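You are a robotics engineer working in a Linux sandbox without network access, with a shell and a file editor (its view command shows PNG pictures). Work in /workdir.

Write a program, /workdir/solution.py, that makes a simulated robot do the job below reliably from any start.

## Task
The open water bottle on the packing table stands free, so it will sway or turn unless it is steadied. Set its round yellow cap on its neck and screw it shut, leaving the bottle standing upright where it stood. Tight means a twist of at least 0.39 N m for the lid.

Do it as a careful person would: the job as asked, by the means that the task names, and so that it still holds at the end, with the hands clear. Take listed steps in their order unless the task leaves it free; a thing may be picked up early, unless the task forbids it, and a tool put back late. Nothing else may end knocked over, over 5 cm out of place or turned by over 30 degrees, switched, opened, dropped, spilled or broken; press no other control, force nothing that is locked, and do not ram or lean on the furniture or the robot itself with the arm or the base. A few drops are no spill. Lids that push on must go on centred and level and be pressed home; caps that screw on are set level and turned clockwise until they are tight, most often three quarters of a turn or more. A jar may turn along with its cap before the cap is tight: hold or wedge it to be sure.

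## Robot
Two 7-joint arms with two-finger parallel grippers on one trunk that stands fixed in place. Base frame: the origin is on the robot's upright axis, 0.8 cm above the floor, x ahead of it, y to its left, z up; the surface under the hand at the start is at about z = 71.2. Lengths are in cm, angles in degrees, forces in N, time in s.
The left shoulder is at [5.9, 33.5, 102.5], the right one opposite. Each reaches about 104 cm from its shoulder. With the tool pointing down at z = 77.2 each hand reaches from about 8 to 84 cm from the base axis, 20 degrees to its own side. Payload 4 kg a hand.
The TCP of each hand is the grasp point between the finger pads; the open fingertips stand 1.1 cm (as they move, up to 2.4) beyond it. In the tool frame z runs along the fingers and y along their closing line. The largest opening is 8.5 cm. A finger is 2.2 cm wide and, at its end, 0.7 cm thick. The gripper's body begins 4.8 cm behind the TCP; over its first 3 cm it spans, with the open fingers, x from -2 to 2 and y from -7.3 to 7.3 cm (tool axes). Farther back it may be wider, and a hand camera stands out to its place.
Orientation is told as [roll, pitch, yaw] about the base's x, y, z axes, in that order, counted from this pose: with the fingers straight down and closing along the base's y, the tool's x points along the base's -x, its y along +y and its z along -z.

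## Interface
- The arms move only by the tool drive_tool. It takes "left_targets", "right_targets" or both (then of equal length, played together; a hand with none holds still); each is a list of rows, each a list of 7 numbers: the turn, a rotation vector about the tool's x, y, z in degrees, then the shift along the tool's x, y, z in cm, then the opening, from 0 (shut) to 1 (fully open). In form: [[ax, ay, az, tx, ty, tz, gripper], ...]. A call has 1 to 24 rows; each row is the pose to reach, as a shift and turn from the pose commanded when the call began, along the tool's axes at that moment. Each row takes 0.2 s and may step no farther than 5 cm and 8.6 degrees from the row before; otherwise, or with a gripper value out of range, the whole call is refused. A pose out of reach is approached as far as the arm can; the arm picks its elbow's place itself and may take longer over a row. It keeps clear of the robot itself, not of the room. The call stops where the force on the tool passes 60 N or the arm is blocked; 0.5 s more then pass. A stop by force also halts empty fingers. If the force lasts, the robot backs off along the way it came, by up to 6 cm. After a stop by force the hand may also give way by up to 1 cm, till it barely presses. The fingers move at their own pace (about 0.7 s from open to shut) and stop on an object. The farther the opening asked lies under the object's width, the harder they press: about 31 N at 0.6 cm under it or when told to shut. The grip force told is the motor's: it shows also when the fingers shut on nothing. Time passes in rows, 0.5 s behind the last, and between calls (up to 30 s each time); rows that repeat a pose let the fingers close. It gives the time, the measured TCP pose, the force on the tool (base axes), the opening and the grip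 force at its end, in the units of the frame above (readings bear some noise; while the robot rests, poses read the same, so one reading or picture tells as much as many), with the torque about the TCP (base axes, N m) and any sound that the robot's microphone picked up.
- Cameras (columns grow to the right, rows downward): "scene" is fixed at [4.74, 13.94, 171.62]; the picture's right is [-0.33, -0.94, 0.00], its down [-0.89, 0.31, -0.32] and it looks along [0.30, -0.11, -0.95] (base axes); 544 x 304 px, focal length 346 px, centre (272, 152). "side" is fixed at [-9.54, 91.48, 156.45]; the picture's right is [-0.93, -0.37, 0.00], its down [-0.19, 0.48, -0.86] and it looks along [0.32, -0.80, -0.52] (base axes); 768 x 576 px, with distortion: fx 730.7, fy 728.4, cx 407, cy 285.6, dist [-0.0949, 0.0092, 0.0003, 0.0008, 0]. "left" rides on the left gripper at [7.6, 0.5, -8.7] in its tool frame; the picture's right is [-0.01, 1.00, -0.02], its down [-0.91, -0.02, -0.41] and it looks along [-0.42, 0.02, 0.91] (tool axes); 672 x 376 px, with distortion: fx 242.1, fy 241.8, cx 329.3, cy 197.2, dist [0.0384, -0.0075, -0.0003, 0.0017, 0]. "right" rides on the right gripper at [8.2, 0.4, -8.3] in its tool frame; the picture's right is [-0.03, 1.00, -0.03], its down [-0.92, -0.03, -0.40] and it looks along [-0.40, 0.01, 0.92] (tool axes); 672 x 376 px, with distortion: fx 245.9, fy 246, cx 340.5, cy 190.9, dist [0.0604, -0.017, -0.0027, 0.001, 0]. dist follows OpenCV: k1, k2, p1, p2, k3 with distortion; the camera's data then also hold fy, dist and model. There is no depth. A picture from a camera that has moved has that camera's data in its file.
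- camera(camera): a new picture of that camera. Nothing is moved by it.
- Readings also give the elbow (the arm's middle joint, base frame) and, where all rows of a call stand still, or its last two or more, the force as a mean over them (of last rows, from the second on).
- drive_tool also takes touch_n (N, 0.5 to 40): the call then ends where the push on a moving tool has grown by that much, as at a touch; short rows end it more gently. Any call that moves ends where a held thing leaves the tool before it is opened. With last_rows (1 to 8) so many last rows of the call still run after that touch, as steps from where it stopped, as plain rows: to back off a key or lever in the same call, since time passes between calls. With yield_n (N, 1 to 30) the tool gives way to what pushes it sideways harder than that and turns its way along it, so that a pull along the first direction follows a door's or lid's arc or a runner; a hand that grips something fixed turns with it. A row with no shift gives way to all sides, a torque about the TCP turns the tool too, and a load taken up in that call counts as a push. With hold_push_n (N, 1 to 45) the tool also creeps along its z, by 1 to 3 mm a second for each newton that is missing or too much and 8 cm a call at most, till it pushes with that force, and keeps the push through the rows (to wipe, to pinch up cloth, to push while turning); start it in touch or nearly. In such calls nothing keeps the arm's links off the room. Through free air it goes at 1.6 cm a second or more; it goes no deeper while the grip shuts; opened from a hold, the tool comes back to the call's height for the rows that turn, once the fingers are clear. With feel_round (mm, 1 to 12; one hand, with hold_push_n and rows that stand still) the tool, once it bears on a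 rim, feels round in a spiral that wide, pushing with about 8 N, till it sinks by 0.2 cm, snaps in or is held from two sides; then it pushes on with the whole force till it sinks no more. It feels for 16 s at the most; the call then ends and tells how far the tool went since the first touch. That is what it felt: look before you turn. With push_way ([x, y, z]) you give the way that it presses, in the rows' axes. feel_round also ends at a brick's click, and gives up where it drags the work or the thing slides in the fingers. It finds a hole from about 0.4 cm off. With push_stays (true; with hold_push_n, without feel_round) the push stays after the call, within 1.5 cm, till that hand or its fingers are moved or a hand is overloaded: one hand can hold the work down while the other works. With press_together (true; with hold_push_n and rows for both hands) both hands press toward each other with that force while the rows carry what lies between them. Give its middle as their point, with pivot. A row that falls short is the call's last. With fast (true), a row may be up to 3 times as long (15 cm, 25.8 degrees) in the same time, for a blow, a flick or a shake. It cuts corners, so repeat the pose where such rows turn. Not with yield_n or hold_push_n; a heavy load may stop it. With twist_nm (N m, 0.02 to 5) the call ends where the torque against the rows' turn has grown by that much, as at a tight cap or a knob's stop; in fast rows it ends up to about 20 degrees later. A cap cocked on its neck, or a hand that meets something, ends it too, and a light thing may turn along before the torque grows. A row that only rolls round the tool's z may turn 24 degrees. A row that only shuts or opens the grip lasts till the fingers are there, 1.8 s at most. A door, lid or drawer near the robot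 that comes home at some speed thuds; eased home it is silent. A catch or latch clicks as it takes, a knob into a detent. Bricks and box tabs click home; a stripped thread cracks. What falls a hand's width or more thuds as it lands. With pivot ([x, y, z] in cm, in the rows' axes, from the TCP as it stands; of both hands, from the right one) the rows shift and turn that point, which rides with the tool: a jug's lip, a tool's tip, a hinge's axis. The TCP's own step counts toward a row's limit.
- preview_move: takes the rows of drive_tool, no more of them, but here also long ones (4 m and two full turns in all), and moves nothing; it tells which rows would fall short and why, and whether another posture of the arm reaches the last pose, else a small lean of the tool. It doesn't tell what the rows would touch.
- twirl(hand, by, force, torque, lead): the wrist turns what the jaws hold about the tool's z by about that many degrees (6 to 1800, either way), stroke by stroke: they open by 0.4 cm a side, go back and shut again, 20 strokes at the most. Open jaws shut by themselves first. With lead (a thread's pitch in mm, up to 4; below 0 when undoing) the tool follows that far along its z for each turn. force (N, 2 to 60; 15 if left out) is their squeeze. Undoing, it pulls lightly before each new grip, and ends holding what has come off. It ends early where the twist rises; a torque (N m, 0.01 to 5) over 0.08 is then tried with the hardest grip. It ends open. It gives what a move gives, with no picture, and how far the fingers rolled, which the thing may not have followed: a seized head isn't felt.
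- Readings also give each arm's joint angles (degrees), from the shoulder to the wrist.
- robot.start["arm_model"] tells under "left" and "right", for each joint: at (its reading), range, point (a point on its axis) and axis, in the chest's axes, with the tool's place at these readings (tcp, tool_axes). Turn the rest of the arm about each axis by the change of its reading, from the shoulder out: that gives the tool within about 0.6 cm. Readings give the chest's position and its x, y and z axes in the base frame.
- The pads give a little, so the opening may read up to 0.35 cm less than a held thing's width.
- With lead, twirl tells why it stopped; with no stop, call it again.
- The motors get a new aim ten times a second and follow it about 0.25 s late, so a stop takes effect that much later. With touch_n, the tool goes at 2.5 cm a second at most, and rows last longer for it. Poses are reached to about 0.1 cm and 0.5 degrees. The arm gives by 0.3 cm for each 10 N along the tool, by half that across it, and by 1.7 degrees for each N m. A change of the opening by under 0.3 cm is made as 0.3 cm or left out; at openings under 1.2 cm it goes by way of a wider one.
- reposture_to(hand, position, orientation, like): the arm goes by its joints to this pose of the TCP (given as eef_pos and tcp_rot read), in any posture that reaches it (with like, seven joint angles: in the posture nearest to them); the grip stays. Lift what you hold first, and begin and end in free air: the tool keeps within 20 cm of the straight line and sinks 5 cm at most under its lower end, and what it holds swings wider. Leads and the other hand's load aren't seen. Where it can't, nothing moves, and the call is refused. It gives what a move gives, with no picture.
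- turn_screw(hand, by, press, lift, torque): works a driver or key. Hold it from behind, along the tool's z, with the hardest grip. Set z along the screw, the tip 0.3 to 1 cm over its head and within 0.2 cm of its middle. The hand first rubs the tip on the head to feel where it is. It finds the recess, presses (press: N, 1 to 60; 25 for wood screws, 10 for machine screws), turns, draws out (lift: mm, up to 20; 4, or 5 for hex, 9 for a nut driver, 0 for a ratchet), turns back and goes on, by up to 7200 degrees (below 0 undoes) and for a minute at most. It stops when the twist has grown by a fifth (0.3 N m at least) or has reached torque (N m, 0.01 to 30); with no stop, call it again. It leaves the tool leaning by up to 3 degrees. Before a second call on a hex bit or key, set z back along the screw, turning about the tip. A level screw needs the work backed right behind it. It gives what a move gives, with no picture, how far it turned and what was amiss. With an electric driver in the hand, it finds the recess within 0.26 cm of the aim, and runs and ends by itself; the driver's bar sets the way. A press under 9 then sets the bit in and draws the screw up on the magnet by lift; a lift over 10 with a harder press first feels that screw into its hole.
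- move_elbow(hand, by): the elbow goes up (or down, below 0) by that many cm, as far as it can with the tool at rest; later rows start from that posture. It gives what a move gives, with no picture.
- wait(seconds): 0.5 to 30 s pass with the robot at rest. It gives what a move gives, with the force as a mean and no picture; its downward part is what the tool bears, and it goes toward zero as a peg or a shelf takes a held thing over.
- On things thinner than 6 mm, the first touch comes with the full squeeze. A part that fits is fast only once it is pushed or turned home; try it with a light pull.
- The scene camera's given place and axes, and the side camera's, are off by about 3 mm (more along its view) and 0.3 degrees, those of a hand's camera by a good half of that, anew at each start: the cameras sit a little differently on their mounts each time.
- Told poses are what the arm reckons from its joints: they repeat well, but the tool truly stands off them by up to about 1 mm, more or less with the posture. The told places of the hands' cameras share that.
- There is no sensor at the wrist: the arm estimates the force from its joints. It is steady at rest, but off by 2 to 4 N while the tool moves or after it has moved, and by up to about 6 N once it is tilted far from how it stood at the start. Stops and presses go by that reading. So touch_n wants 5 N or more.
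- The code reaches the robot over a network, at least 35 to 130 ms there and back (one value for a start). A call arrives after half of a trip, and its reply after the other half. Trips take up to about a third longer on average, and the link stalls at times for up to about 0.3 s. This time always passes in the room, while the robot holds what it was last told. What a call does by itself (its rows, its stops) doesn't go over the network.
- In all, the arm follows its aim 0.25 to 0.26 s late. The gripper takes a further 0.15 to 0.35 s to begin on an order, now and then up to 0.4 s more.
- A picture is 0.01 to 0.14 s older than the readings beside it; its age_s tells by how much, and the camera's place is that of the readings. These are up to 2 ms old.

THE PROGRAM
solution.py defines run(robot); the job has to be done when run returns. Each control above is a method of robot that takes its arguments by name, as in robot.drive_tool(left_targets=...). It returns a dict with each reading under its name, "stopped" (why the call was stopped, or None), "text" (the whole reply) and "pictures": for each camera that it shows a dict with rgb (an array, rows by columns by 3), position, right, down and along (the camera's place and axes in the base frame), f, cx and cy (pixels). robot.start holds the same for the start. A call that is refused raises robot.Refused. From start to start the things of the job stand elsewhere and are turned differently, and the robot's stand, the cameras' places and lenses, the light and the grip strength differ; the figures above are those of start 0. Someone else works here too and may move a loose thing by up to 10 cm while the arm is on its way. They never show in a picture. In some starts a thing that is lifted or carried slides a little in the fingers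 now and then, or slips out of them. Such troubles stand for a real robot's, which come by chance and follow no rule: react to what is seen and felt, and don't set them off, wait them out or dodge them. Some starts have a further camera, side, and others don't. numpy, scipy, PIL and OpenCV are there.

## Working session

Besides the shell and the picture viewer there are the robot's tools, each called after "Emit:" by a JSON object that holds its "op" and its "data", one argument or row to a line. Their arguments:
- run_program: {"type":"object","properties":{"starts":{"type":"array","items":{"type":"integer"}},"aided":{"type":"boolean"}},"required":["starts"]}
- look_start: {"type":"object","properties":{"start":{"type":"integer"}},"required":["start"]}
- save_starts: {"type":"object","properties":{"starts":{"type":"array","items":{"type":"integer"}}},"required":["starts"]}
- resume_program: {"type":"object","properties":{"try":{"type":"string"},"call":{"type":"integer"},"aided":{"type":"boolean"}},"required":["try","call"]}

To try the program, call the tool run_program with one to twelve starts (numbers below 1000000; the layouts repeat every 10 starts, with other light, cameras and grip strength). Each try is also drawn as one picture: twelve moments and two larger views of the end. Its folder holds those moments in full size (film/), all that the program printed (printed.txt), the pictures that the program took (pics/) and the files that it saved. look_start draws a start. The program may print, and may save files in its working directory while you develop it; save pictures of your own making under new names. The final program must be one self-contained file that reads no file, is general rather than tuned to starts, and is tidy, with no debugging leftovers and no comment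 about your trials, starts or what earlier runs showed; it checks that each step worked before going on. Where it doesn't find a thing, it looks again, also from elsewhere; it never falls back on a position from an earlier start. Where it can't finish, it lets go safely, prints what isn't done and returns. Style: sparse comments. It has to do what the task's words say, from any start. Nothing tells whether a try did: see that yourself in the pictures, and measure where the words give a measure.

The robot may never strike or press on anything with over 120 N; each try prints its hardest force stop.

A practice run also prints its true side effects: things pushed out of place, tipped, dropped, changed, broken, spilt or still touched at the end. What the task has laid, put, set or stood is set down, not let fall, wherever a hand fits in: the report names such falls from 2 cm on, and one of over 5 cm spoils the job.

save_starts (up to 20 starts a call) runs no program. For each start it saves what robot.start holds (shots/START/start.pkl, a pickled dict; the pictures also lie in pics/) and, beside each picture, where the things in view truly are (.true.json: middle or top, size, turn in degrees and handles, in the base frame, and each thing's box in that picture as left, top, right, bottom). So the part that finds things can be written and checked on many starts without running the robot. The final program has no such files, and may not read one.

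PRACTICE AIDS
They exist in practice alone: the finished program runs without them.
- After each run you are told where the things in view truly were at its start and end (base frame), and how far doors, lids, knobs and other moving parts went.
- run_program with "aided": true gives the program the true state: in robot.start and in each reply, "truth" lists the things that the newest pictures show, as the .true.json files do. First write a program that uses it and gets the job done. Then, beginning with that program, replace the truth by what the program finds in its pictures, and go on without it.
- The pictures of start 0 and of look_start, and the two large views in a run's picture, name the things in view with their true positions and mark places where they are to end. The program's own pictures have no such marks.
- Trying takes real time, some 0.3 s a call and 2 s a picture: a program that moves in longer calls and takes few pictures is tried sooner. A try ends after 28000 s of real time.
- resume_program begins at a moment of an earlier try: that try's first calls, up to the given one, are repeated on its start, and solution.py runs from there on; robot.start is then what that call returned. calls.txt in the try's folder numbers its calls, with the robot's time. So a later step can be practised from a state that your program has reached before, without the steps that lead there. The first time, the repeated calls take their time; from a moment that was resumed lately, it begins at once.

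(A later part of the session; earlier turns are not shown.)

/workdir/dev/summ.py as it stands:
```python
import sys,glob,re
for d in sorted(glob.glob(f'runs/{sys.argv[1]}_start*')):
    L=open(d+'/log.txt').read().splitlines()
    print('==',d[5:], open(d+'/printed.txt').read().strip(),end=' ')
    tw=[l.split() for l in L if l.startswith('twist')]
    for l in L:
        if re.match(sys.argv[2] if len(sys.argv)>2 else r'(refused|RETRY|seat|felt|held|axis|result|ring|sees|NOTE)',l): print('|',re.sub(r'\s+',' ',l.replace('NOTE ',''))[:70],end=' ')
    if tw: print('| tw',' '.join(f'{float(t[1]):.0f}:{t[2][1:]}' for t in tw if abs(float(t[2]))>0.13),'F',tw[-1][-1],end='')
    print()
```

Emit:
{"op": "run_program", "data": {
  "starts": [61,56,62,63,64,65,68,69,70,77],
  "aided": true
}}

```text
start 61: the program ran to its end; ended at 138 s after 105 calls; force stops 0; side effects: none; picture: runs/039_start61/film.png
truly, at the start (base frame, cm): water bottle middle [34.2, 18.3, 83.5], turned -6.0 degrees; storage box rear latch middle [64.7, 5.3, 86.9], turned to 92.0 degrees (shut 0.0, open 120.0); sponge middle [58.1, 18.4, 74.5]
truly, at the end (base frame, cm): water bottle middle [34.3, 18.3, 83.5], turned -5.0 degrees; lid middle [34.3, 18.3, 93.9], turned 151.0 degrees; sponge middle [58.1, 18.4, 74.5]; storage box rear latch middle [64.7, 5.3, 86.9], turned to 92.0 degrees (shut 0.0, open 120.0); card packing tray middle [67.5, 37.0, 75.9], turned 104.0 degrees; cotton swab middle [69.0, 16.5, 75.0], turned 101.0 degrees; cotton swab middle [69.7, 15.8, 75.7], turned 103.0 degrees; cotton swab middle [71.4, 15.5, 77.9], turned 111.0 degrees; spare zip bag middle [60.0, -4.7, 73.3]; cotton swab middle [70.0, 15.9, 74.7], turned 83.0 degrees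; spare zip bag middle [59.9, -4.6, 73.0]; cotton swab middle [71.1, 18.9, 74.2], turned 162.0 degrees; spare zip bag middle [59.8, -5.2, 73.2]; spare zip bag middle [59.7, -5.4, 73.0]; spare zip bag middle [60.2, -4.9, 73.1]; spare zip bag middle [60.3, -5.0, 72.9]
truly, parts that move: storage box rear latch turns from 0 (shut) to 120 (open) degrees: 92 at the start, 92 to 92 on the way, 92 at the end

start 56: the program ran to its end; ended at 135 s after 110 calls; force stops 0; side effects: none; picture: runs/039_start56/film.png
truly, at the start (base frame, cm): water bottle middle [37.2, -4.0, 82.8], turned -140.0 degrees; storage box rear latch middle [60.0, 9.3, 86.1], turned to 92.0 degrees (shut 0.0, open 120.0); sponge middle [51.4, 23.4, 73.7]; cotton swab pack middle [61.8, -21.2, 78.4], turned 84.0 degrees; lid middle [46.6, -11.1, 72.8], turned 137.0 degrees; cotton swab middle [66.7, 19.5, 77.1], turned 111.0 degrees; cotton swab middle [66.8, 18.3, 76.2], turned -79.0 degrees; cotton swab middle [67.6, 17.8, 76.8], turned 86.0 degrees; cotton swab middle [68.0, 14.2, 76.9], turned 151.0 degrees; cotton swab middle [64.9, 19.8, 74.9], turned 103.0 degrees; cotton swab middle [67.5, 17.2, 76.2], turned 110.0 degrees; cotton swab middle [64.2, 20.5, 74.2], turned 101.0 degrees; cotton swab middle [66.9, 17.6, 75.3], turned 112.0 degrees; spare zip bag middle [55.3, -0.7, 72.5]; cotton swab middle [69.0, 18.4, 76.7], turned 143.0 degrees; spare zip bag middle [55.3, -0.6, 72.2]
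truly, at the end (base frame, cm): water bottle middle [37.5, -4.1, 82.8], turned -138.0 degrees; lid middle [37.5, -4.1, 93.1], turned -117.0 degrees; storage box rear latch middle [60.0, 9.3, 86.1], turned to 92.0 degrees (shut 0.0, open 120.0); spare zip bag middle [55.3, -0.7, 72.5]; spare zip bag middle [55.0, -1.5, 72.2]; spare zip bag middle [55.3, -0.6, 72.2]; spare zip bag middle [55.1, -1.3, 72.4]; sponge middle [51.4, 23.4, 73.7]; spare zip bag middle [55.5, -0.9, 72.3]; spare zip bag middle [55.6, -1.0, 72.1]; cotton swab middle [64.2, 20.5, 74.2], turned 101.0 degrees; cotton swab middle [64.9, 19.8, 74.9], turned 103.0 degrees; cotton swab pack middle [63.3, -14.4, 76.6], turned 84.0 degrees; cotton swab pack middle [63.7, -14.2, 74.8], turned 84.0 degrees; cotton swab pack middle [61.8, -21.2, 78.4], turned 84.0 degrees; cotton swab pack middle [65.6, -13.3, 73.0], turned 84.0 degrees
truly, parts that move: storage box rear latch turns from 0 (shut) to 120 (open) degrees: 92 at the start, 92 to 92 on the way, 92 at the end

start 62: the program ran to its end; ended at 141 s after 107 calls; force stops 0; side effects: none; picture: runs/039_start62/film.png
truly, at the start (base frame, cm): water bottle middle [38.2, 30.0, 82.8], turned -159.0 degrees; storage box rear latch middle [61.4, 12.2, 86.1], turned to 92.0 degrees (shut 0.0, open 120.0); lid middle [40.9, -9.2, 72.8], turned 51.0 degrees; sponge middle [52.3, 31.5, 73.8]; card packing tray middle [64.7, 45.1, 75.2], turned 87.0 degrees; spare zip bag middle [56.9, 2.2, 72.5]; spare zip bag middle [56.5, 1.4, 72.3]; spare zip bag middle [56.6, 1.6, 72.4]; spare zip bag middle [57.0, 1.9, 72.4]; spare zip bag middle [56.8, 2.3, 72.3]; spare zip bag middle [57.1, 1.8, 72.2]; cotton swab pack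 middle [63.0, -11.3, 76.7], turned 85.0 degrees
truly, at the end (base frame, cm): water bottle middle [38.3, 30.0, 82.8], turned -157.0 degrees; lid middle [38.3, 30.0, 93.2], turned 150.0 degrees; sponge middle [52.3, 31.5, 73.8]; storage box rear latch middle [61.4, 12.2, 86.1], turned to 92.0 degrees (shut 0.0, open 120.0); card packing tray middle [64.7, 45.1, 75.2], turned 87.0 degrees; cotton swab middle [65.6, 23.4, 74.2], turned 101.0 degrees; cotton swab middle [66.3, 22.7, 75.0], turned 103.0 degrees; cotton swab middle [68.0, 22.4, 77.2], turned 112.0 degrees; cotton swab middle [66.6, 22.8, 73.9], turned 83.0 degrees; cotton swab middle [68.2, 21.2, 76.3], turned -78.0 degrees; cotton swab middle [69.0, 20.8, 76.9], turned 87.0 degrees; cotton swab middle [67.8, 23.0, 74.5], turned 105.0 degrees; cotton swab middle [67.6, 25.9, 73.5], turned 162.0 degrees; cotton swab middle [68.9, 20.2, 76.3], turned 110.0 degrees; cotton swab middle [68.3, 20.6, 75.4], turned 113.0 degrees; cotton swab middle [67.8, 23.2, 73.9], turned -103.0 degrees
truly, parts that move: storage box rear latch turns from 0 (shut) to 120 (open) degrees: 92 at the start, 92 to 92 on the way, 92 at the end

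start 63: the program ran to its end; ended at 140 s after 108 calls; force stops 0; side effects: none; picture: runs/039_start63/film.png
truly, at the start (base frame, cm): water bottle middle [53.8, 15.4, 83.1], turned -174.0 degrees
truly, at the end (base frame, cm): water bottle middle [53.9, 15.4, 83.1], turned -172.0 degrees; lid middle [53.9, 15.4, 93.4], turned -153.0 degrees; sponge middle [69.1, 29.5, 74.1]; storage box rear latch middle [79.3, 16.3, 86.4], turned to 92.0 degrees (shut 0.0, open 120.0); cotton swab middle [81.5, 28.1, 74.5], turned 111.0 degrees; cotton swab middle [82.3, 27.5, 75.2], turned 113.0 degrees; cotton swab middle [82.7, 27.6, 74.2], turned 93.0 degrees; spare zip bag middle [76.5, 5.6, 72.8]; spare zip bag middle [76.4, 5.7, 72.5]; spare zip bag middle [76.3, 4.8, 72.6]; spare zip bag middle [76.4, 5.0, 72.7]; spare zip bag middle [76.7, 5.5, 72.6]; cotton swab middle [84.1, 27.5, 77.4], turned 121.0 degrees; spare zip bag middle [76.9, 5.4, 72.5]; cotton swab middle [83.2, 30.8, 73.7], turned 172.0 degrees; cotton swab middle [83.8, 28.0, 74.8], turned 114.0 degrees
truly, parts that move: storage box rear latch turns from 0 (shut) to 120 (open) degrees: 92 at the start, 92 to 92 on the way, 92 at the end

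start 64: the program ran to its end; ended at 129 s after 107 calls; force stops 0; side effects: none; picture: runs/039_start64/film.png
truly, at the start (base frame, cm): water bottle middle [50.1, 17.3, 83.5], turned 15.0 degrees; storage box rear latch middle [62.8, 10.7, 86.8], turned to 92.0 degrees (shut 0.0, open 120.0); sponge middle [57.4, 26.4, 74.5]; lid middle [38.9, -13.3, 73.5], turned 33.0 degrees; cotton swab middle [69.5, 20.8, 77.8], turned 111.0 degrees; cotton swab middle [67.8, 21.2, 75.7], turned 102.0 degrees; cotton swab middle [67.1, 21.9, 74.9], turned 100.0 degrees; cotton swab middle [69.7, 19.7, 77.0], turned -79.0 degrees; cotton swab middle [70.5, 19.2, 77.6], turned 86.0 degrees; cotton swab middle [70.3, 18.6, 77.0], turned 109.0 degrees; cotton swab middle [70.9, 15.6, 77.7], turned 151.0 degrees; cotton swab middle [69.8, 19.0, 76.1], turned 112.0 degrees; cotton swab middle [69.3, 21.4, 75.2], turned 104.0 degrees; cotton swab middle [71.9, 19.7, 77.4], turned 142.0 degrees; spare zip bag middle [58.1, 0.7, 73.2]; spare zip bag middle [58.0, 0.9, 72.9]
truly, at the end (base frame, cm): water bottle middle [50.2, 17.3, 83.5], turned 13.0 degrees; lid middle [50.2, 17.3, 93.9], turned 112.0 degrees; sponge middle [57.4, 26.4, 74.5]; storage box rear latch middle [62.8, 10.7, 86.8], turned to 92.0 degrees (shut 0.0, open 120.0); cotton swab middle [67.1, 21.9, 74.9], turned 100.0 degrees; cotton swab middle [67.8, 21.2, 75.7], turned 102.0 degrees; cotton swab middle [68.1, 21.3, 74.6], turned 83.0 degrees; cotton swab middle [69.5, 20.8, 77.8], turned 111.0 degrees; cotton swab middle [69.2, 24.3, 74.2], turned 161.0 degrees; cotton swab middle [69.3, 21.4, 75.2], turned 104.0 degrees; cotton swab middle [69.2, 22.3, 73.8], turned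 85.0 degrees; cotton swab middle [69.3, 21.6, 74.5], turned -104.0 degrees; cotton swab middle [69.7, 19.7, 77.0], turned -79.0 degrees; cotton swab middle [69.8, 19.0, 76.1], turned 112.0 degrees; cotton swab middle [70.5, 19.2, 77.6], turned 86.0 degrees; cotton swab middle [70.8, 23.0, 75.3], turned -162.0 degrees
truly, parts that move: storage box rear latch turns from 0 (shut) to 120 (open) degrees: 92 at the start, 92 to 92 on the way, 92 at the end

start 65: the program ran to its end; ended at 151 s after 122 calls; force stops 0; side effects: none; picture: runs/039_start65/film.png
truly, at the start (base frame, cm): water bottle middle [74.5, 14.9, 82.1], turned -31.0 degrees
truly, at the end (base frame, cm): water bottle middle [74.5, 15.0, 82.1], turned -43.0 degrees; lid middle [74.5, 15.0, 92.5], turned -141.0 degrees; sponge middle [85.1, 19.7, 73.1]; storage box rear latch middle [94.0, 3.6, 85.4], turned to 92.0 degrees (shut 0.0, open 120.0); card packing tray middle [97.0, 36.6, 74.4], turned 87.0 degrees; cotton swab middle [98.0, 14.8, 73.5], turned 102.0 degrees; cotton swab middle [98.7, 14.2, 74.2], turned 104.0 degrees; cotton swab middle [99.1, 14.2, 73.2], turned 84.0 degrees; cotton swab middle [100.1, 17.3, 72.8], turned 163.0 degrees; cotton swab middle [100.5, 13.9, 76.4], turned 112.0 degrees; cotton swab middle [100.3, 14.5, 73.8], turned 105.0 degrees; cotton swab middle [100.1, 15.3, 72.4], turned 87.0 degrees; cotton swab middle [100.3, 14.6, 73.1], turned -103.0 degrees; cotton swab middle [100.7, 12.7, 75.6], turned -78.0 degrees; cotton swab middle [101.8, 16.1, 73.9], turned -161.0 degrees; cotton swab middle [102.2, 17.0, 74.7], turned -133.0 degrees
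truly, parts that move: storage box rear latch turns from 0 (shut) to 120 (open) degrees: 92 at the start, 92 to 92 on the way, 92 at the end

start 68: the program ran to its end; ended at 172 s after 141 calls; force stops 0; side effects: none; picture: runs/039_start68/film.png
truly, at the start (base frame, cm): water bottle middle [47.7, 5.2, 83.5], turned -152.0 degrees; storage box rear latch middle [62.6, 22.6, 86.8], turned to 92.0 degrees (shut 0.0, open 120.0); spare zip bag middle [59.2, 12.1, 73.2]; spare zip bag middle [59.0, 11.5, 73.1]; spare zip bag middle [58.9, 11.3, 73.0]; spare zip bag middle [59.1, 12.2, 72.9]; spare zip bag middle [59.4, 11.9, 73.0]; spare zip bag middle [59.5, 11.8, 72.8]; lid middle [54.2, -3.2, 73.5], turned 84.0 degrees; cotton swab middle [70.0, 28.4, 77.6], turned 158.0 degrees; cotton swab middle [68.0, 33.5, 77.8], turned 118.0 degrees; sponge middle [51.6, 43.1, 74.4]; cotton swab middle [68.3, 32.3, 76.9], turned -72.0 degrees; cotton swab middle [69.2, 31.9, 77.5], turned 93.0 degrees; cotton swab middle [69.1, 31.3, 77.0], turned 116.0 degrees; cotton swab middle [66.2, 33.6, 75.6], turned 110.0 degrees
truly, at the end (base frame, cm): water bottle middle [47.8, 5.1, 83.5], turned -152.0 degrees; lid middle [47.8, 5.1, 93.8], turned 156.0 degrees; storage box rear latch middle [62.6, 22.6, 86.8], turned to 92.0 degrees (shut 0.0, open 120.0); spare zip bag middle [59.2, 12.1, 73.2]; spare zip bag middle [58.9, 11.3, 73.0]; spare zip bag middle [59.1, 12.2, 72.9]; spare zip bag middle [59.0, 11.5, 73.1]; spare zip bag middle [59.4, 11.9, 73.0]; spare zip bag middle [59.5, 11.8, 72.8]; sponge middle [51.6, 43.1, 74.4]; cotton swab middle [71.5, 12.8, 73.1], turned 120.0 degrees; cotton swab pack middle [68.7, -0.6,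 77.3], turned 91.0 degrees; cotton swab pack middle [69.0, -0.3, 75.5], turned 91.0 degrees; cotton swab pack middle [68.0, -7.6, 79.1], turned 90.0 degrees; cotton swab pack middle [70.8, 0.8, 73.7], turned 91.0 degrees; cotton swab pack middle [70.1, -7.1, 77.3], turned 92.0 degrees
truly, parts that move: storage box rear latch turns from 0 (shut) to 120 (open) degrees: 92 at the start, 92 to 92 on the way, 92 at the end

start 69: the program ran to its end; ended at 146 s after 112 calls; force stops 0; side effects: none; picture: runs/039_start69/film.png
truly, at the start (base frame, cm): water bottle middle [68.2, 7.2, 83.0], turned 65.0 degrees
truly, at the end (base frame, cm): water bottle middle [68.3, 7.2, 83.0], turned 68.0 degrees; lid middle [68.3, 7.2, 93.4], turned 139.0 degrees; sponge middle [86.9, 30.3, 74.0]; storage box rear latch middle [97.3, 13.2, 86.3], turned to 92.0 degrees (shut 0.0, open 120.0); spare zip bag middle [94.6, 2.6, 72.7]; spare zip bag middle [94.4, 2.7, 72.4]; spare zip bag middle [94.3, 1.7, 72.5]; spare zip bag middle [94.4, 2.0, 72.6]; spare zip bag middle [94.8, 2.4, 72.6]; spare zip bag middle [94.9, 2.3, 72.4]; cotton swab middle [99.5, 25.0, 74.4], turned 111.0 degrees; cotton swab middle [100.3, 24.4, 75.2], turned 113.0 degrees; cotton swab middle [102.1, 24.4, 77.3], turned 121.0 degrees; cotton swab middle [101.8, 25.0, 74.7], turned 114.0 degrees; cotton swab middle [102.5, 23.3, 76.5], turned -69.0 degrees; cotton swab middle [101.8, 25.1, 74.0], turned -93.0 degrees
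truly, parts that move: storage box rear latch turns from 0 (shut) to 120 (open) degrees: 92 at the start, 92 to 92 on the way, 92 at the end

start 70: the program ran to its end; ended at 137 s after 110 calls; force stops 0; side effects: none; picture: runs/039_start70/film.png
truly, at the start (base frame, cm): water bottle middle [26.2, 12.2, 82.6], turned 163.0 degrees; storage box rear latch middle [55.5, 18.5, 85.9], turned to 92.0 degrees (shut 0.0, open 120.0); cotton swab pack middle [60.7, -11.6, 78.3], turned 90.0 degrees; lid middle [45.8, -10.4, 72.6], turned 139.0 degrees; cotton swab middle [61.0, 29.4, 76.9], turned 117.0 degrees; cotton swab pack middle [61.4, -4.7, 76.5], turned 90.0 degrees; sponge middle [46.3, 34.1, 73.6]; storage box middle [71.4, 32.5, 84.6], turned 110.0 degrees; cotton swab pack middle [62.8, -11.2, 76.5], turned 91.0 degrees; cotton swab middle [62.2, 27.9, 76.7], turned 93.0 degrees; cotton swab middle [61.3, 28.2, 76.1], turned -73.0 degrees; cotton swab pack middle [62.1, -17.5, 76.5], turned 93.0 degrees; cotton swab middle [59.2, 29.5, 74.8], turned 109.0 degrees; cotton swab middle [62.1, 27.3, 76.1], turned 116.0 degrees; cotton swab middle [63.0, 24.3, 76.8], turned 157.0 degrees; cotton swab middle [63.5, 28.6, 76.5], turned 149.0 degrees
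truly, at the end (base frame, cm): water bottle middle [26.3, 12.1, 82.6], turned 165.0 degrees; lid middle [26.3, 12.1, 93.0], turned -124.0 degrees; sponge middle [46.3, 34.1, 73.6]; storage box rear latch middle [55.5, 18.5, 85.9], turned to 92.0 degrees (shut 0.0, open 120.0); spare zip bag middle [52.0, 8.1, 72.3]; spare zip bag middle [51.9, 8.2, 72.1]; spare zip bag middle [51.7, 7.3, 72.1]; spare zip bag middle [51.8, 7.5, 72.2]; spare zip bag middle [52.2, 7.9, 72.2]; spare zip bag middle [52.3, 7.8, 72.0]; cotton swab middle [58.5, 30.1, 74.0], turned 107.0 degrees; cotton swab middle [59.2, 29.5, 74.8], turned 109.0 degrees; cotton swab middle [59.6, 29.6, 73.7], turned 89.0 degrees; cotton swab middle [61.0, 29.4, 76.9], turned 117.0 degrees; cotton swab middle [61.3, 28.2, 76.1], turned -73.0 degrees; cotton swab middle [60.8, 30.0, 74.3], turned 111.0 degrees
truly, parts that move: storage box rear latch turns from 0 (shut) to 120 (open) degrees: 92 at the start, 92 to 92 on the way, 92 at the end

start 77: the program ran to its end; ended at 147 s after 127 calls; force stops 0; side effects: none; picture: runs/039_start77/film.png
truly, at the start (base frame, cm): water bottle middle [72.1, 8.0, 83.1], turned -121.0 degrees
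truly, at the end (base frame, cm): water bottle middle [72.1, 8.0, 83.1], turned -139.0 degrees; lid middle [72.1, 8.0, 93.5], turned 174.0 degrees; sponge middle [81.5, 31.1, 74.1]; storage box rear latch middle [91.9, 16.4, 86.4], turned to 92.0 degrees (shut 0.0, open 120.0); spare zip bag middle [88.8, 5.8, 72.8]; spare zip bag middle [88.7, 5.9, 72.5]; spare zip bag middle [88.5, 5.0, 72.6]; spare zip bag middle [88.6, 5.2, 72.7]; spare zip bag middle [89.0, 5.6, 72.7]; spare zip bag middle [89.1, 5.5, 72.5]; cotton swab middle [94.5, 28.0, 74.5], turned 109.0 degrees; cotton swab middle [95.3, 27.5, 75.3], turned 111.0 degrees; cotton swab middle [95.7, 27.6, 74.2], turned 91.0 degrees; cotton swab middle [97.1, 27.4, 77.4], turned 119.0 degrees; cotton swab middle [97.4, 26.2, 76.6], turned -71.0 degrees; cotton swab middle [97.6, 25.6, 75.7], turned 121.0 degrees
truly, parts that move: storage box rear latch turns from 0 (shut) to 120 (open) degrees: 92 at the start, 92 to 92 on the way, 92 at the end
```

```bash
cd /workdir; python dev/summ.py $(ls runs | tail -1 | cut -c1-3)
```

```text
== 039_start56  | sides (3, 6) 1.5 | sees_higher 0.27 spread [ 0.03 -0.13 0. ] | in_hand [0.02 0.07 1.82] [-0.03 -0.07 2.02] | ring [37.55 -4.15 92.13] [-0. -0.04 0. ] [0.62 0.71] | held [ 0.16 -0.01 0.18] | seat [-0. -0.03 0.65] True | felt [-0.18 0.14 0.01] stopped in row 2 (right hand): it sank and bear | axis [37.63 -4.17 93.44] seat-axis [-0.07 -0.03 0. ] swing 35 | tight 268.0 0.59 | result [ 0.5 -0.33 0. ] 0.8669427 0.96194524 | tw 250:.18 253:.24 256:.35 259:.41 262:.47 265:.59 268:.59 F 14.5
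== 039_start61  | sides (4, -4) 1.5 | sees_higher 0.27 spread [-0. 0.19 0. ] | in_hand [-0.06 -0.09 1.81] [-0.11 -0.11 2.12] | ring [34.34 18.4 92.88] [-0.01 0.13 -0. ] [0.72 0.63] | held [0.01 0.05 0.58] | seat [ 0. -0.04 -0.1 ] True | axis [34.28 18.32 94.19] seat-axis [ 0.1 -0.04 0. ] swing 35 | tight 265.0 0.59 | result [ 0.17 -0.33 0. ] 0.90292394 0.97512203 | tw 250:.24 253:.35 256:.41 259:.47 262:.59 265:.65 F 16.0
== 039_start62  | sides (4, -4) 1.5 | sees_higher 0.21 spread [-0.08 -0.05 -0.01] | in_hand [-0.16 -0.3 1.97] [-0.02 -0.28 1.62] | ring [38.12 30.25 92.17] [ 0.04 -0.03 0.01] [0.65 0.6 ] | held [-0.14 -0.07 0.35] | seat [-0.01 -0.03 -0.31] True | axis [38.36 30.04 93.48] seat-axis [-0.12 -0.3 0. ] swing 35 | tight 268.0 0.65 | result [ 0.33 -0.83 0. ] 0.8274677 0.98146725 | tw 250:.24 253:.29 256:.35 259:.47 262:.53 265:.65 268:.71 F 16.0
== 039_start63  | sides (4, -4) 1.5 | sees_higher 0.33 spread [ 0.04 -0.08 0. ] | in_hand [-0.04 -0.11 1.92] [-0.02 -0.11 1.6 ] | ring [53.84 15.47 92.39] [ 0.08 -0.05 0.01] [0.58 0.63] | held [ 0.03 -0. -0.02] | seat [-0.07 -0. -0.02] True | axis [53.94 15.34 93.7 ] seat-axis [-0.07 -0.14 0. ] swing 35 | tight 265.0 0.59 | result [ 1. -1.5 0. ] 0.88313735 0.9926552 | tw 250:.29 253:.35 256:.41 259:.53 262:.59 265:.65 F 18.9
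== 039_start64  | sides (4, -4) 1.5 | sees_higher 0.1 spread [-0.01 0.07 -0. ] | in_hand [ 0.02 -0.13 1.85] [ 0.02 -0.12 1.88] | ring [50.17 17.4 92.83] [0.01 0.12 0. ] [0.65 0.69] | held [-0.05 0.09 0.09] | seat [-0.02 -0.07 0. ] True | axis [50.18 17.26 94.14] seat-axis [ 0.03 -0.14 0. ] swing 35 | tight 268.0 0.65 | result [0.17 0.17 0. ] 0.98247343 0.9906578 | tw 250:.24 253:.29 256:.41 259:.47 262:.53 265:.65 268:.71 F 16.4
== 039_start65  | sides (4, -4) 1.5 | sees_higher 0.06 spread [0.04 0.26 0.02] | in_hand [-0.7 0.11 2.01] [-0.85 0.07 2.26] | ring [74.62 14.89 91.49] [0.03 0.06 0.02] [0.42 0.49] | held [0.03 0.09 0.17] | seat [-0. 0.03 -0.02] True | axis [74.6 14.91 92.8 ] seat-axis [0.02 0.03 0. ] swing 25 | tight 280.0 0.59 | result [0. 0. 0.] 0.9152573 0.9654319 | tw 250:.24 253:.29 256:.35 259:.41 262:.29 265:.35 268:.24 271:.47 274:.47 277:.59 280:.71 F 12.6
== 039_start68  | sides (3, 6) 0.46 | sees_higher 0.24 spread [-0.01 0.01 0. ] | in_hand [0.02 0.01 1.81] [0. 0. 1.9] | ring [47.87 5.13 92.79] [-0.01 0.02 -0. ] [0.7 0.78] | held [0.11 0.04 0.93] | RETRY the cap slides in the fingers | sides (0, 4) 1.5 | sees_higher 0.03 spread [ 0.04 -0.03 0. ] | in_hand [-0.01 0.01 1.81] [-0.1 -0.01 1.86] | ring [47.84 5.16 92.76] [-0.04 -0.05 0. ] [0.54 0.7 ] | held [0.14 0.02 0.44] | seat [-0.01 0.01 -0.08] True | axis [47.84 5.21 94.07] seat-axis [-0. 0.05 0. ] swing 35 | tight 268.0 0.59 | result [ 0.33 -0.33 0. ] 0.8630734 0.9679188 | tw 250:.18 253:.29 256:.35 259:.41 262:.53 265:.59 268:.65 F 14.0
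== 039_start69  | sides (4, -4) 1.5 | sees_higher 0.11 spread [0.05 0.13 0.03] | in_hand [-0.58 -0.22 2.07] [-0.56 0.02 2.03] | ring [68.41 7.05 92.36] [0.09 0.14 0.05] [0.51 0.65] | held [ 0.04 -0.03 0.1 ] | seat [ 0.06 -0.05 0.52] True | felt [-0.12 -0.47 -0.14] stopped in row 2 (right hand): it sank and be | axis [68.49 7.3 93.67] seat-axis [-0.07 0.25 0. ] swing 35 | tight 268.0 0.65 | result [0.5 0. 0. ] 0.94607425 0.9746689 | tw 250:.29 253:.35 256:.41 259:.47 262:.53 265:.65 268:.71 F 18.1
== 039_start70  | sides (4, -4) 1.5 | sees_higher 0.17 spread [ 0.02 -0.11 0. ] | in_hand [-0.02 0.08 1.83] [-0. 0.06 1.59] | ring [26.49 12.12 91.92] [-0.04 -0.03 -0. ] [0.57 0.76] | held [0.06 0.01 0.08] | seat [ 0.02 -0.08 0. ] True | axis [26.31 12.18 93.23] seat-axis [0.13 0.14 0. ] swing 35 | tight 268.0 0.59 | result [ 0.33 -0.67 0. ] 0.8368894 0.9654389 | tw 250:.18 253:.24 256:.35 259:.41 262:.53 265:.59 268:.65 F 16.4
== 039_start77  | sides (4, -4) 1.5 | sees_higher -0.01 spread [-0.05 0.03 -0.02] | in_hand [-0.44 -0.25 2.11] [-0.43 -0.2 2.06] | ring [72.36 8.26 92.55] [0.01 0.03 0.01] [0.5 0.6] | held [0.02 0.07 0.08] | seat [ 0.01 -0.03 0.01] True | axis [72.28 8. 93.86] seat-axis [ 0.11 -0.25 0. ] swing 25 | tight 283.0 0.47 | result [0.17 0.17 0. ] 0.97183233 0.9828928 | tw 250:.24 253:.29 256:.41 259:.41 262:.35 265:.35 268:.29 271:.24 274:.18 277:.18 280:.47 283:.53 F 10.6
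```

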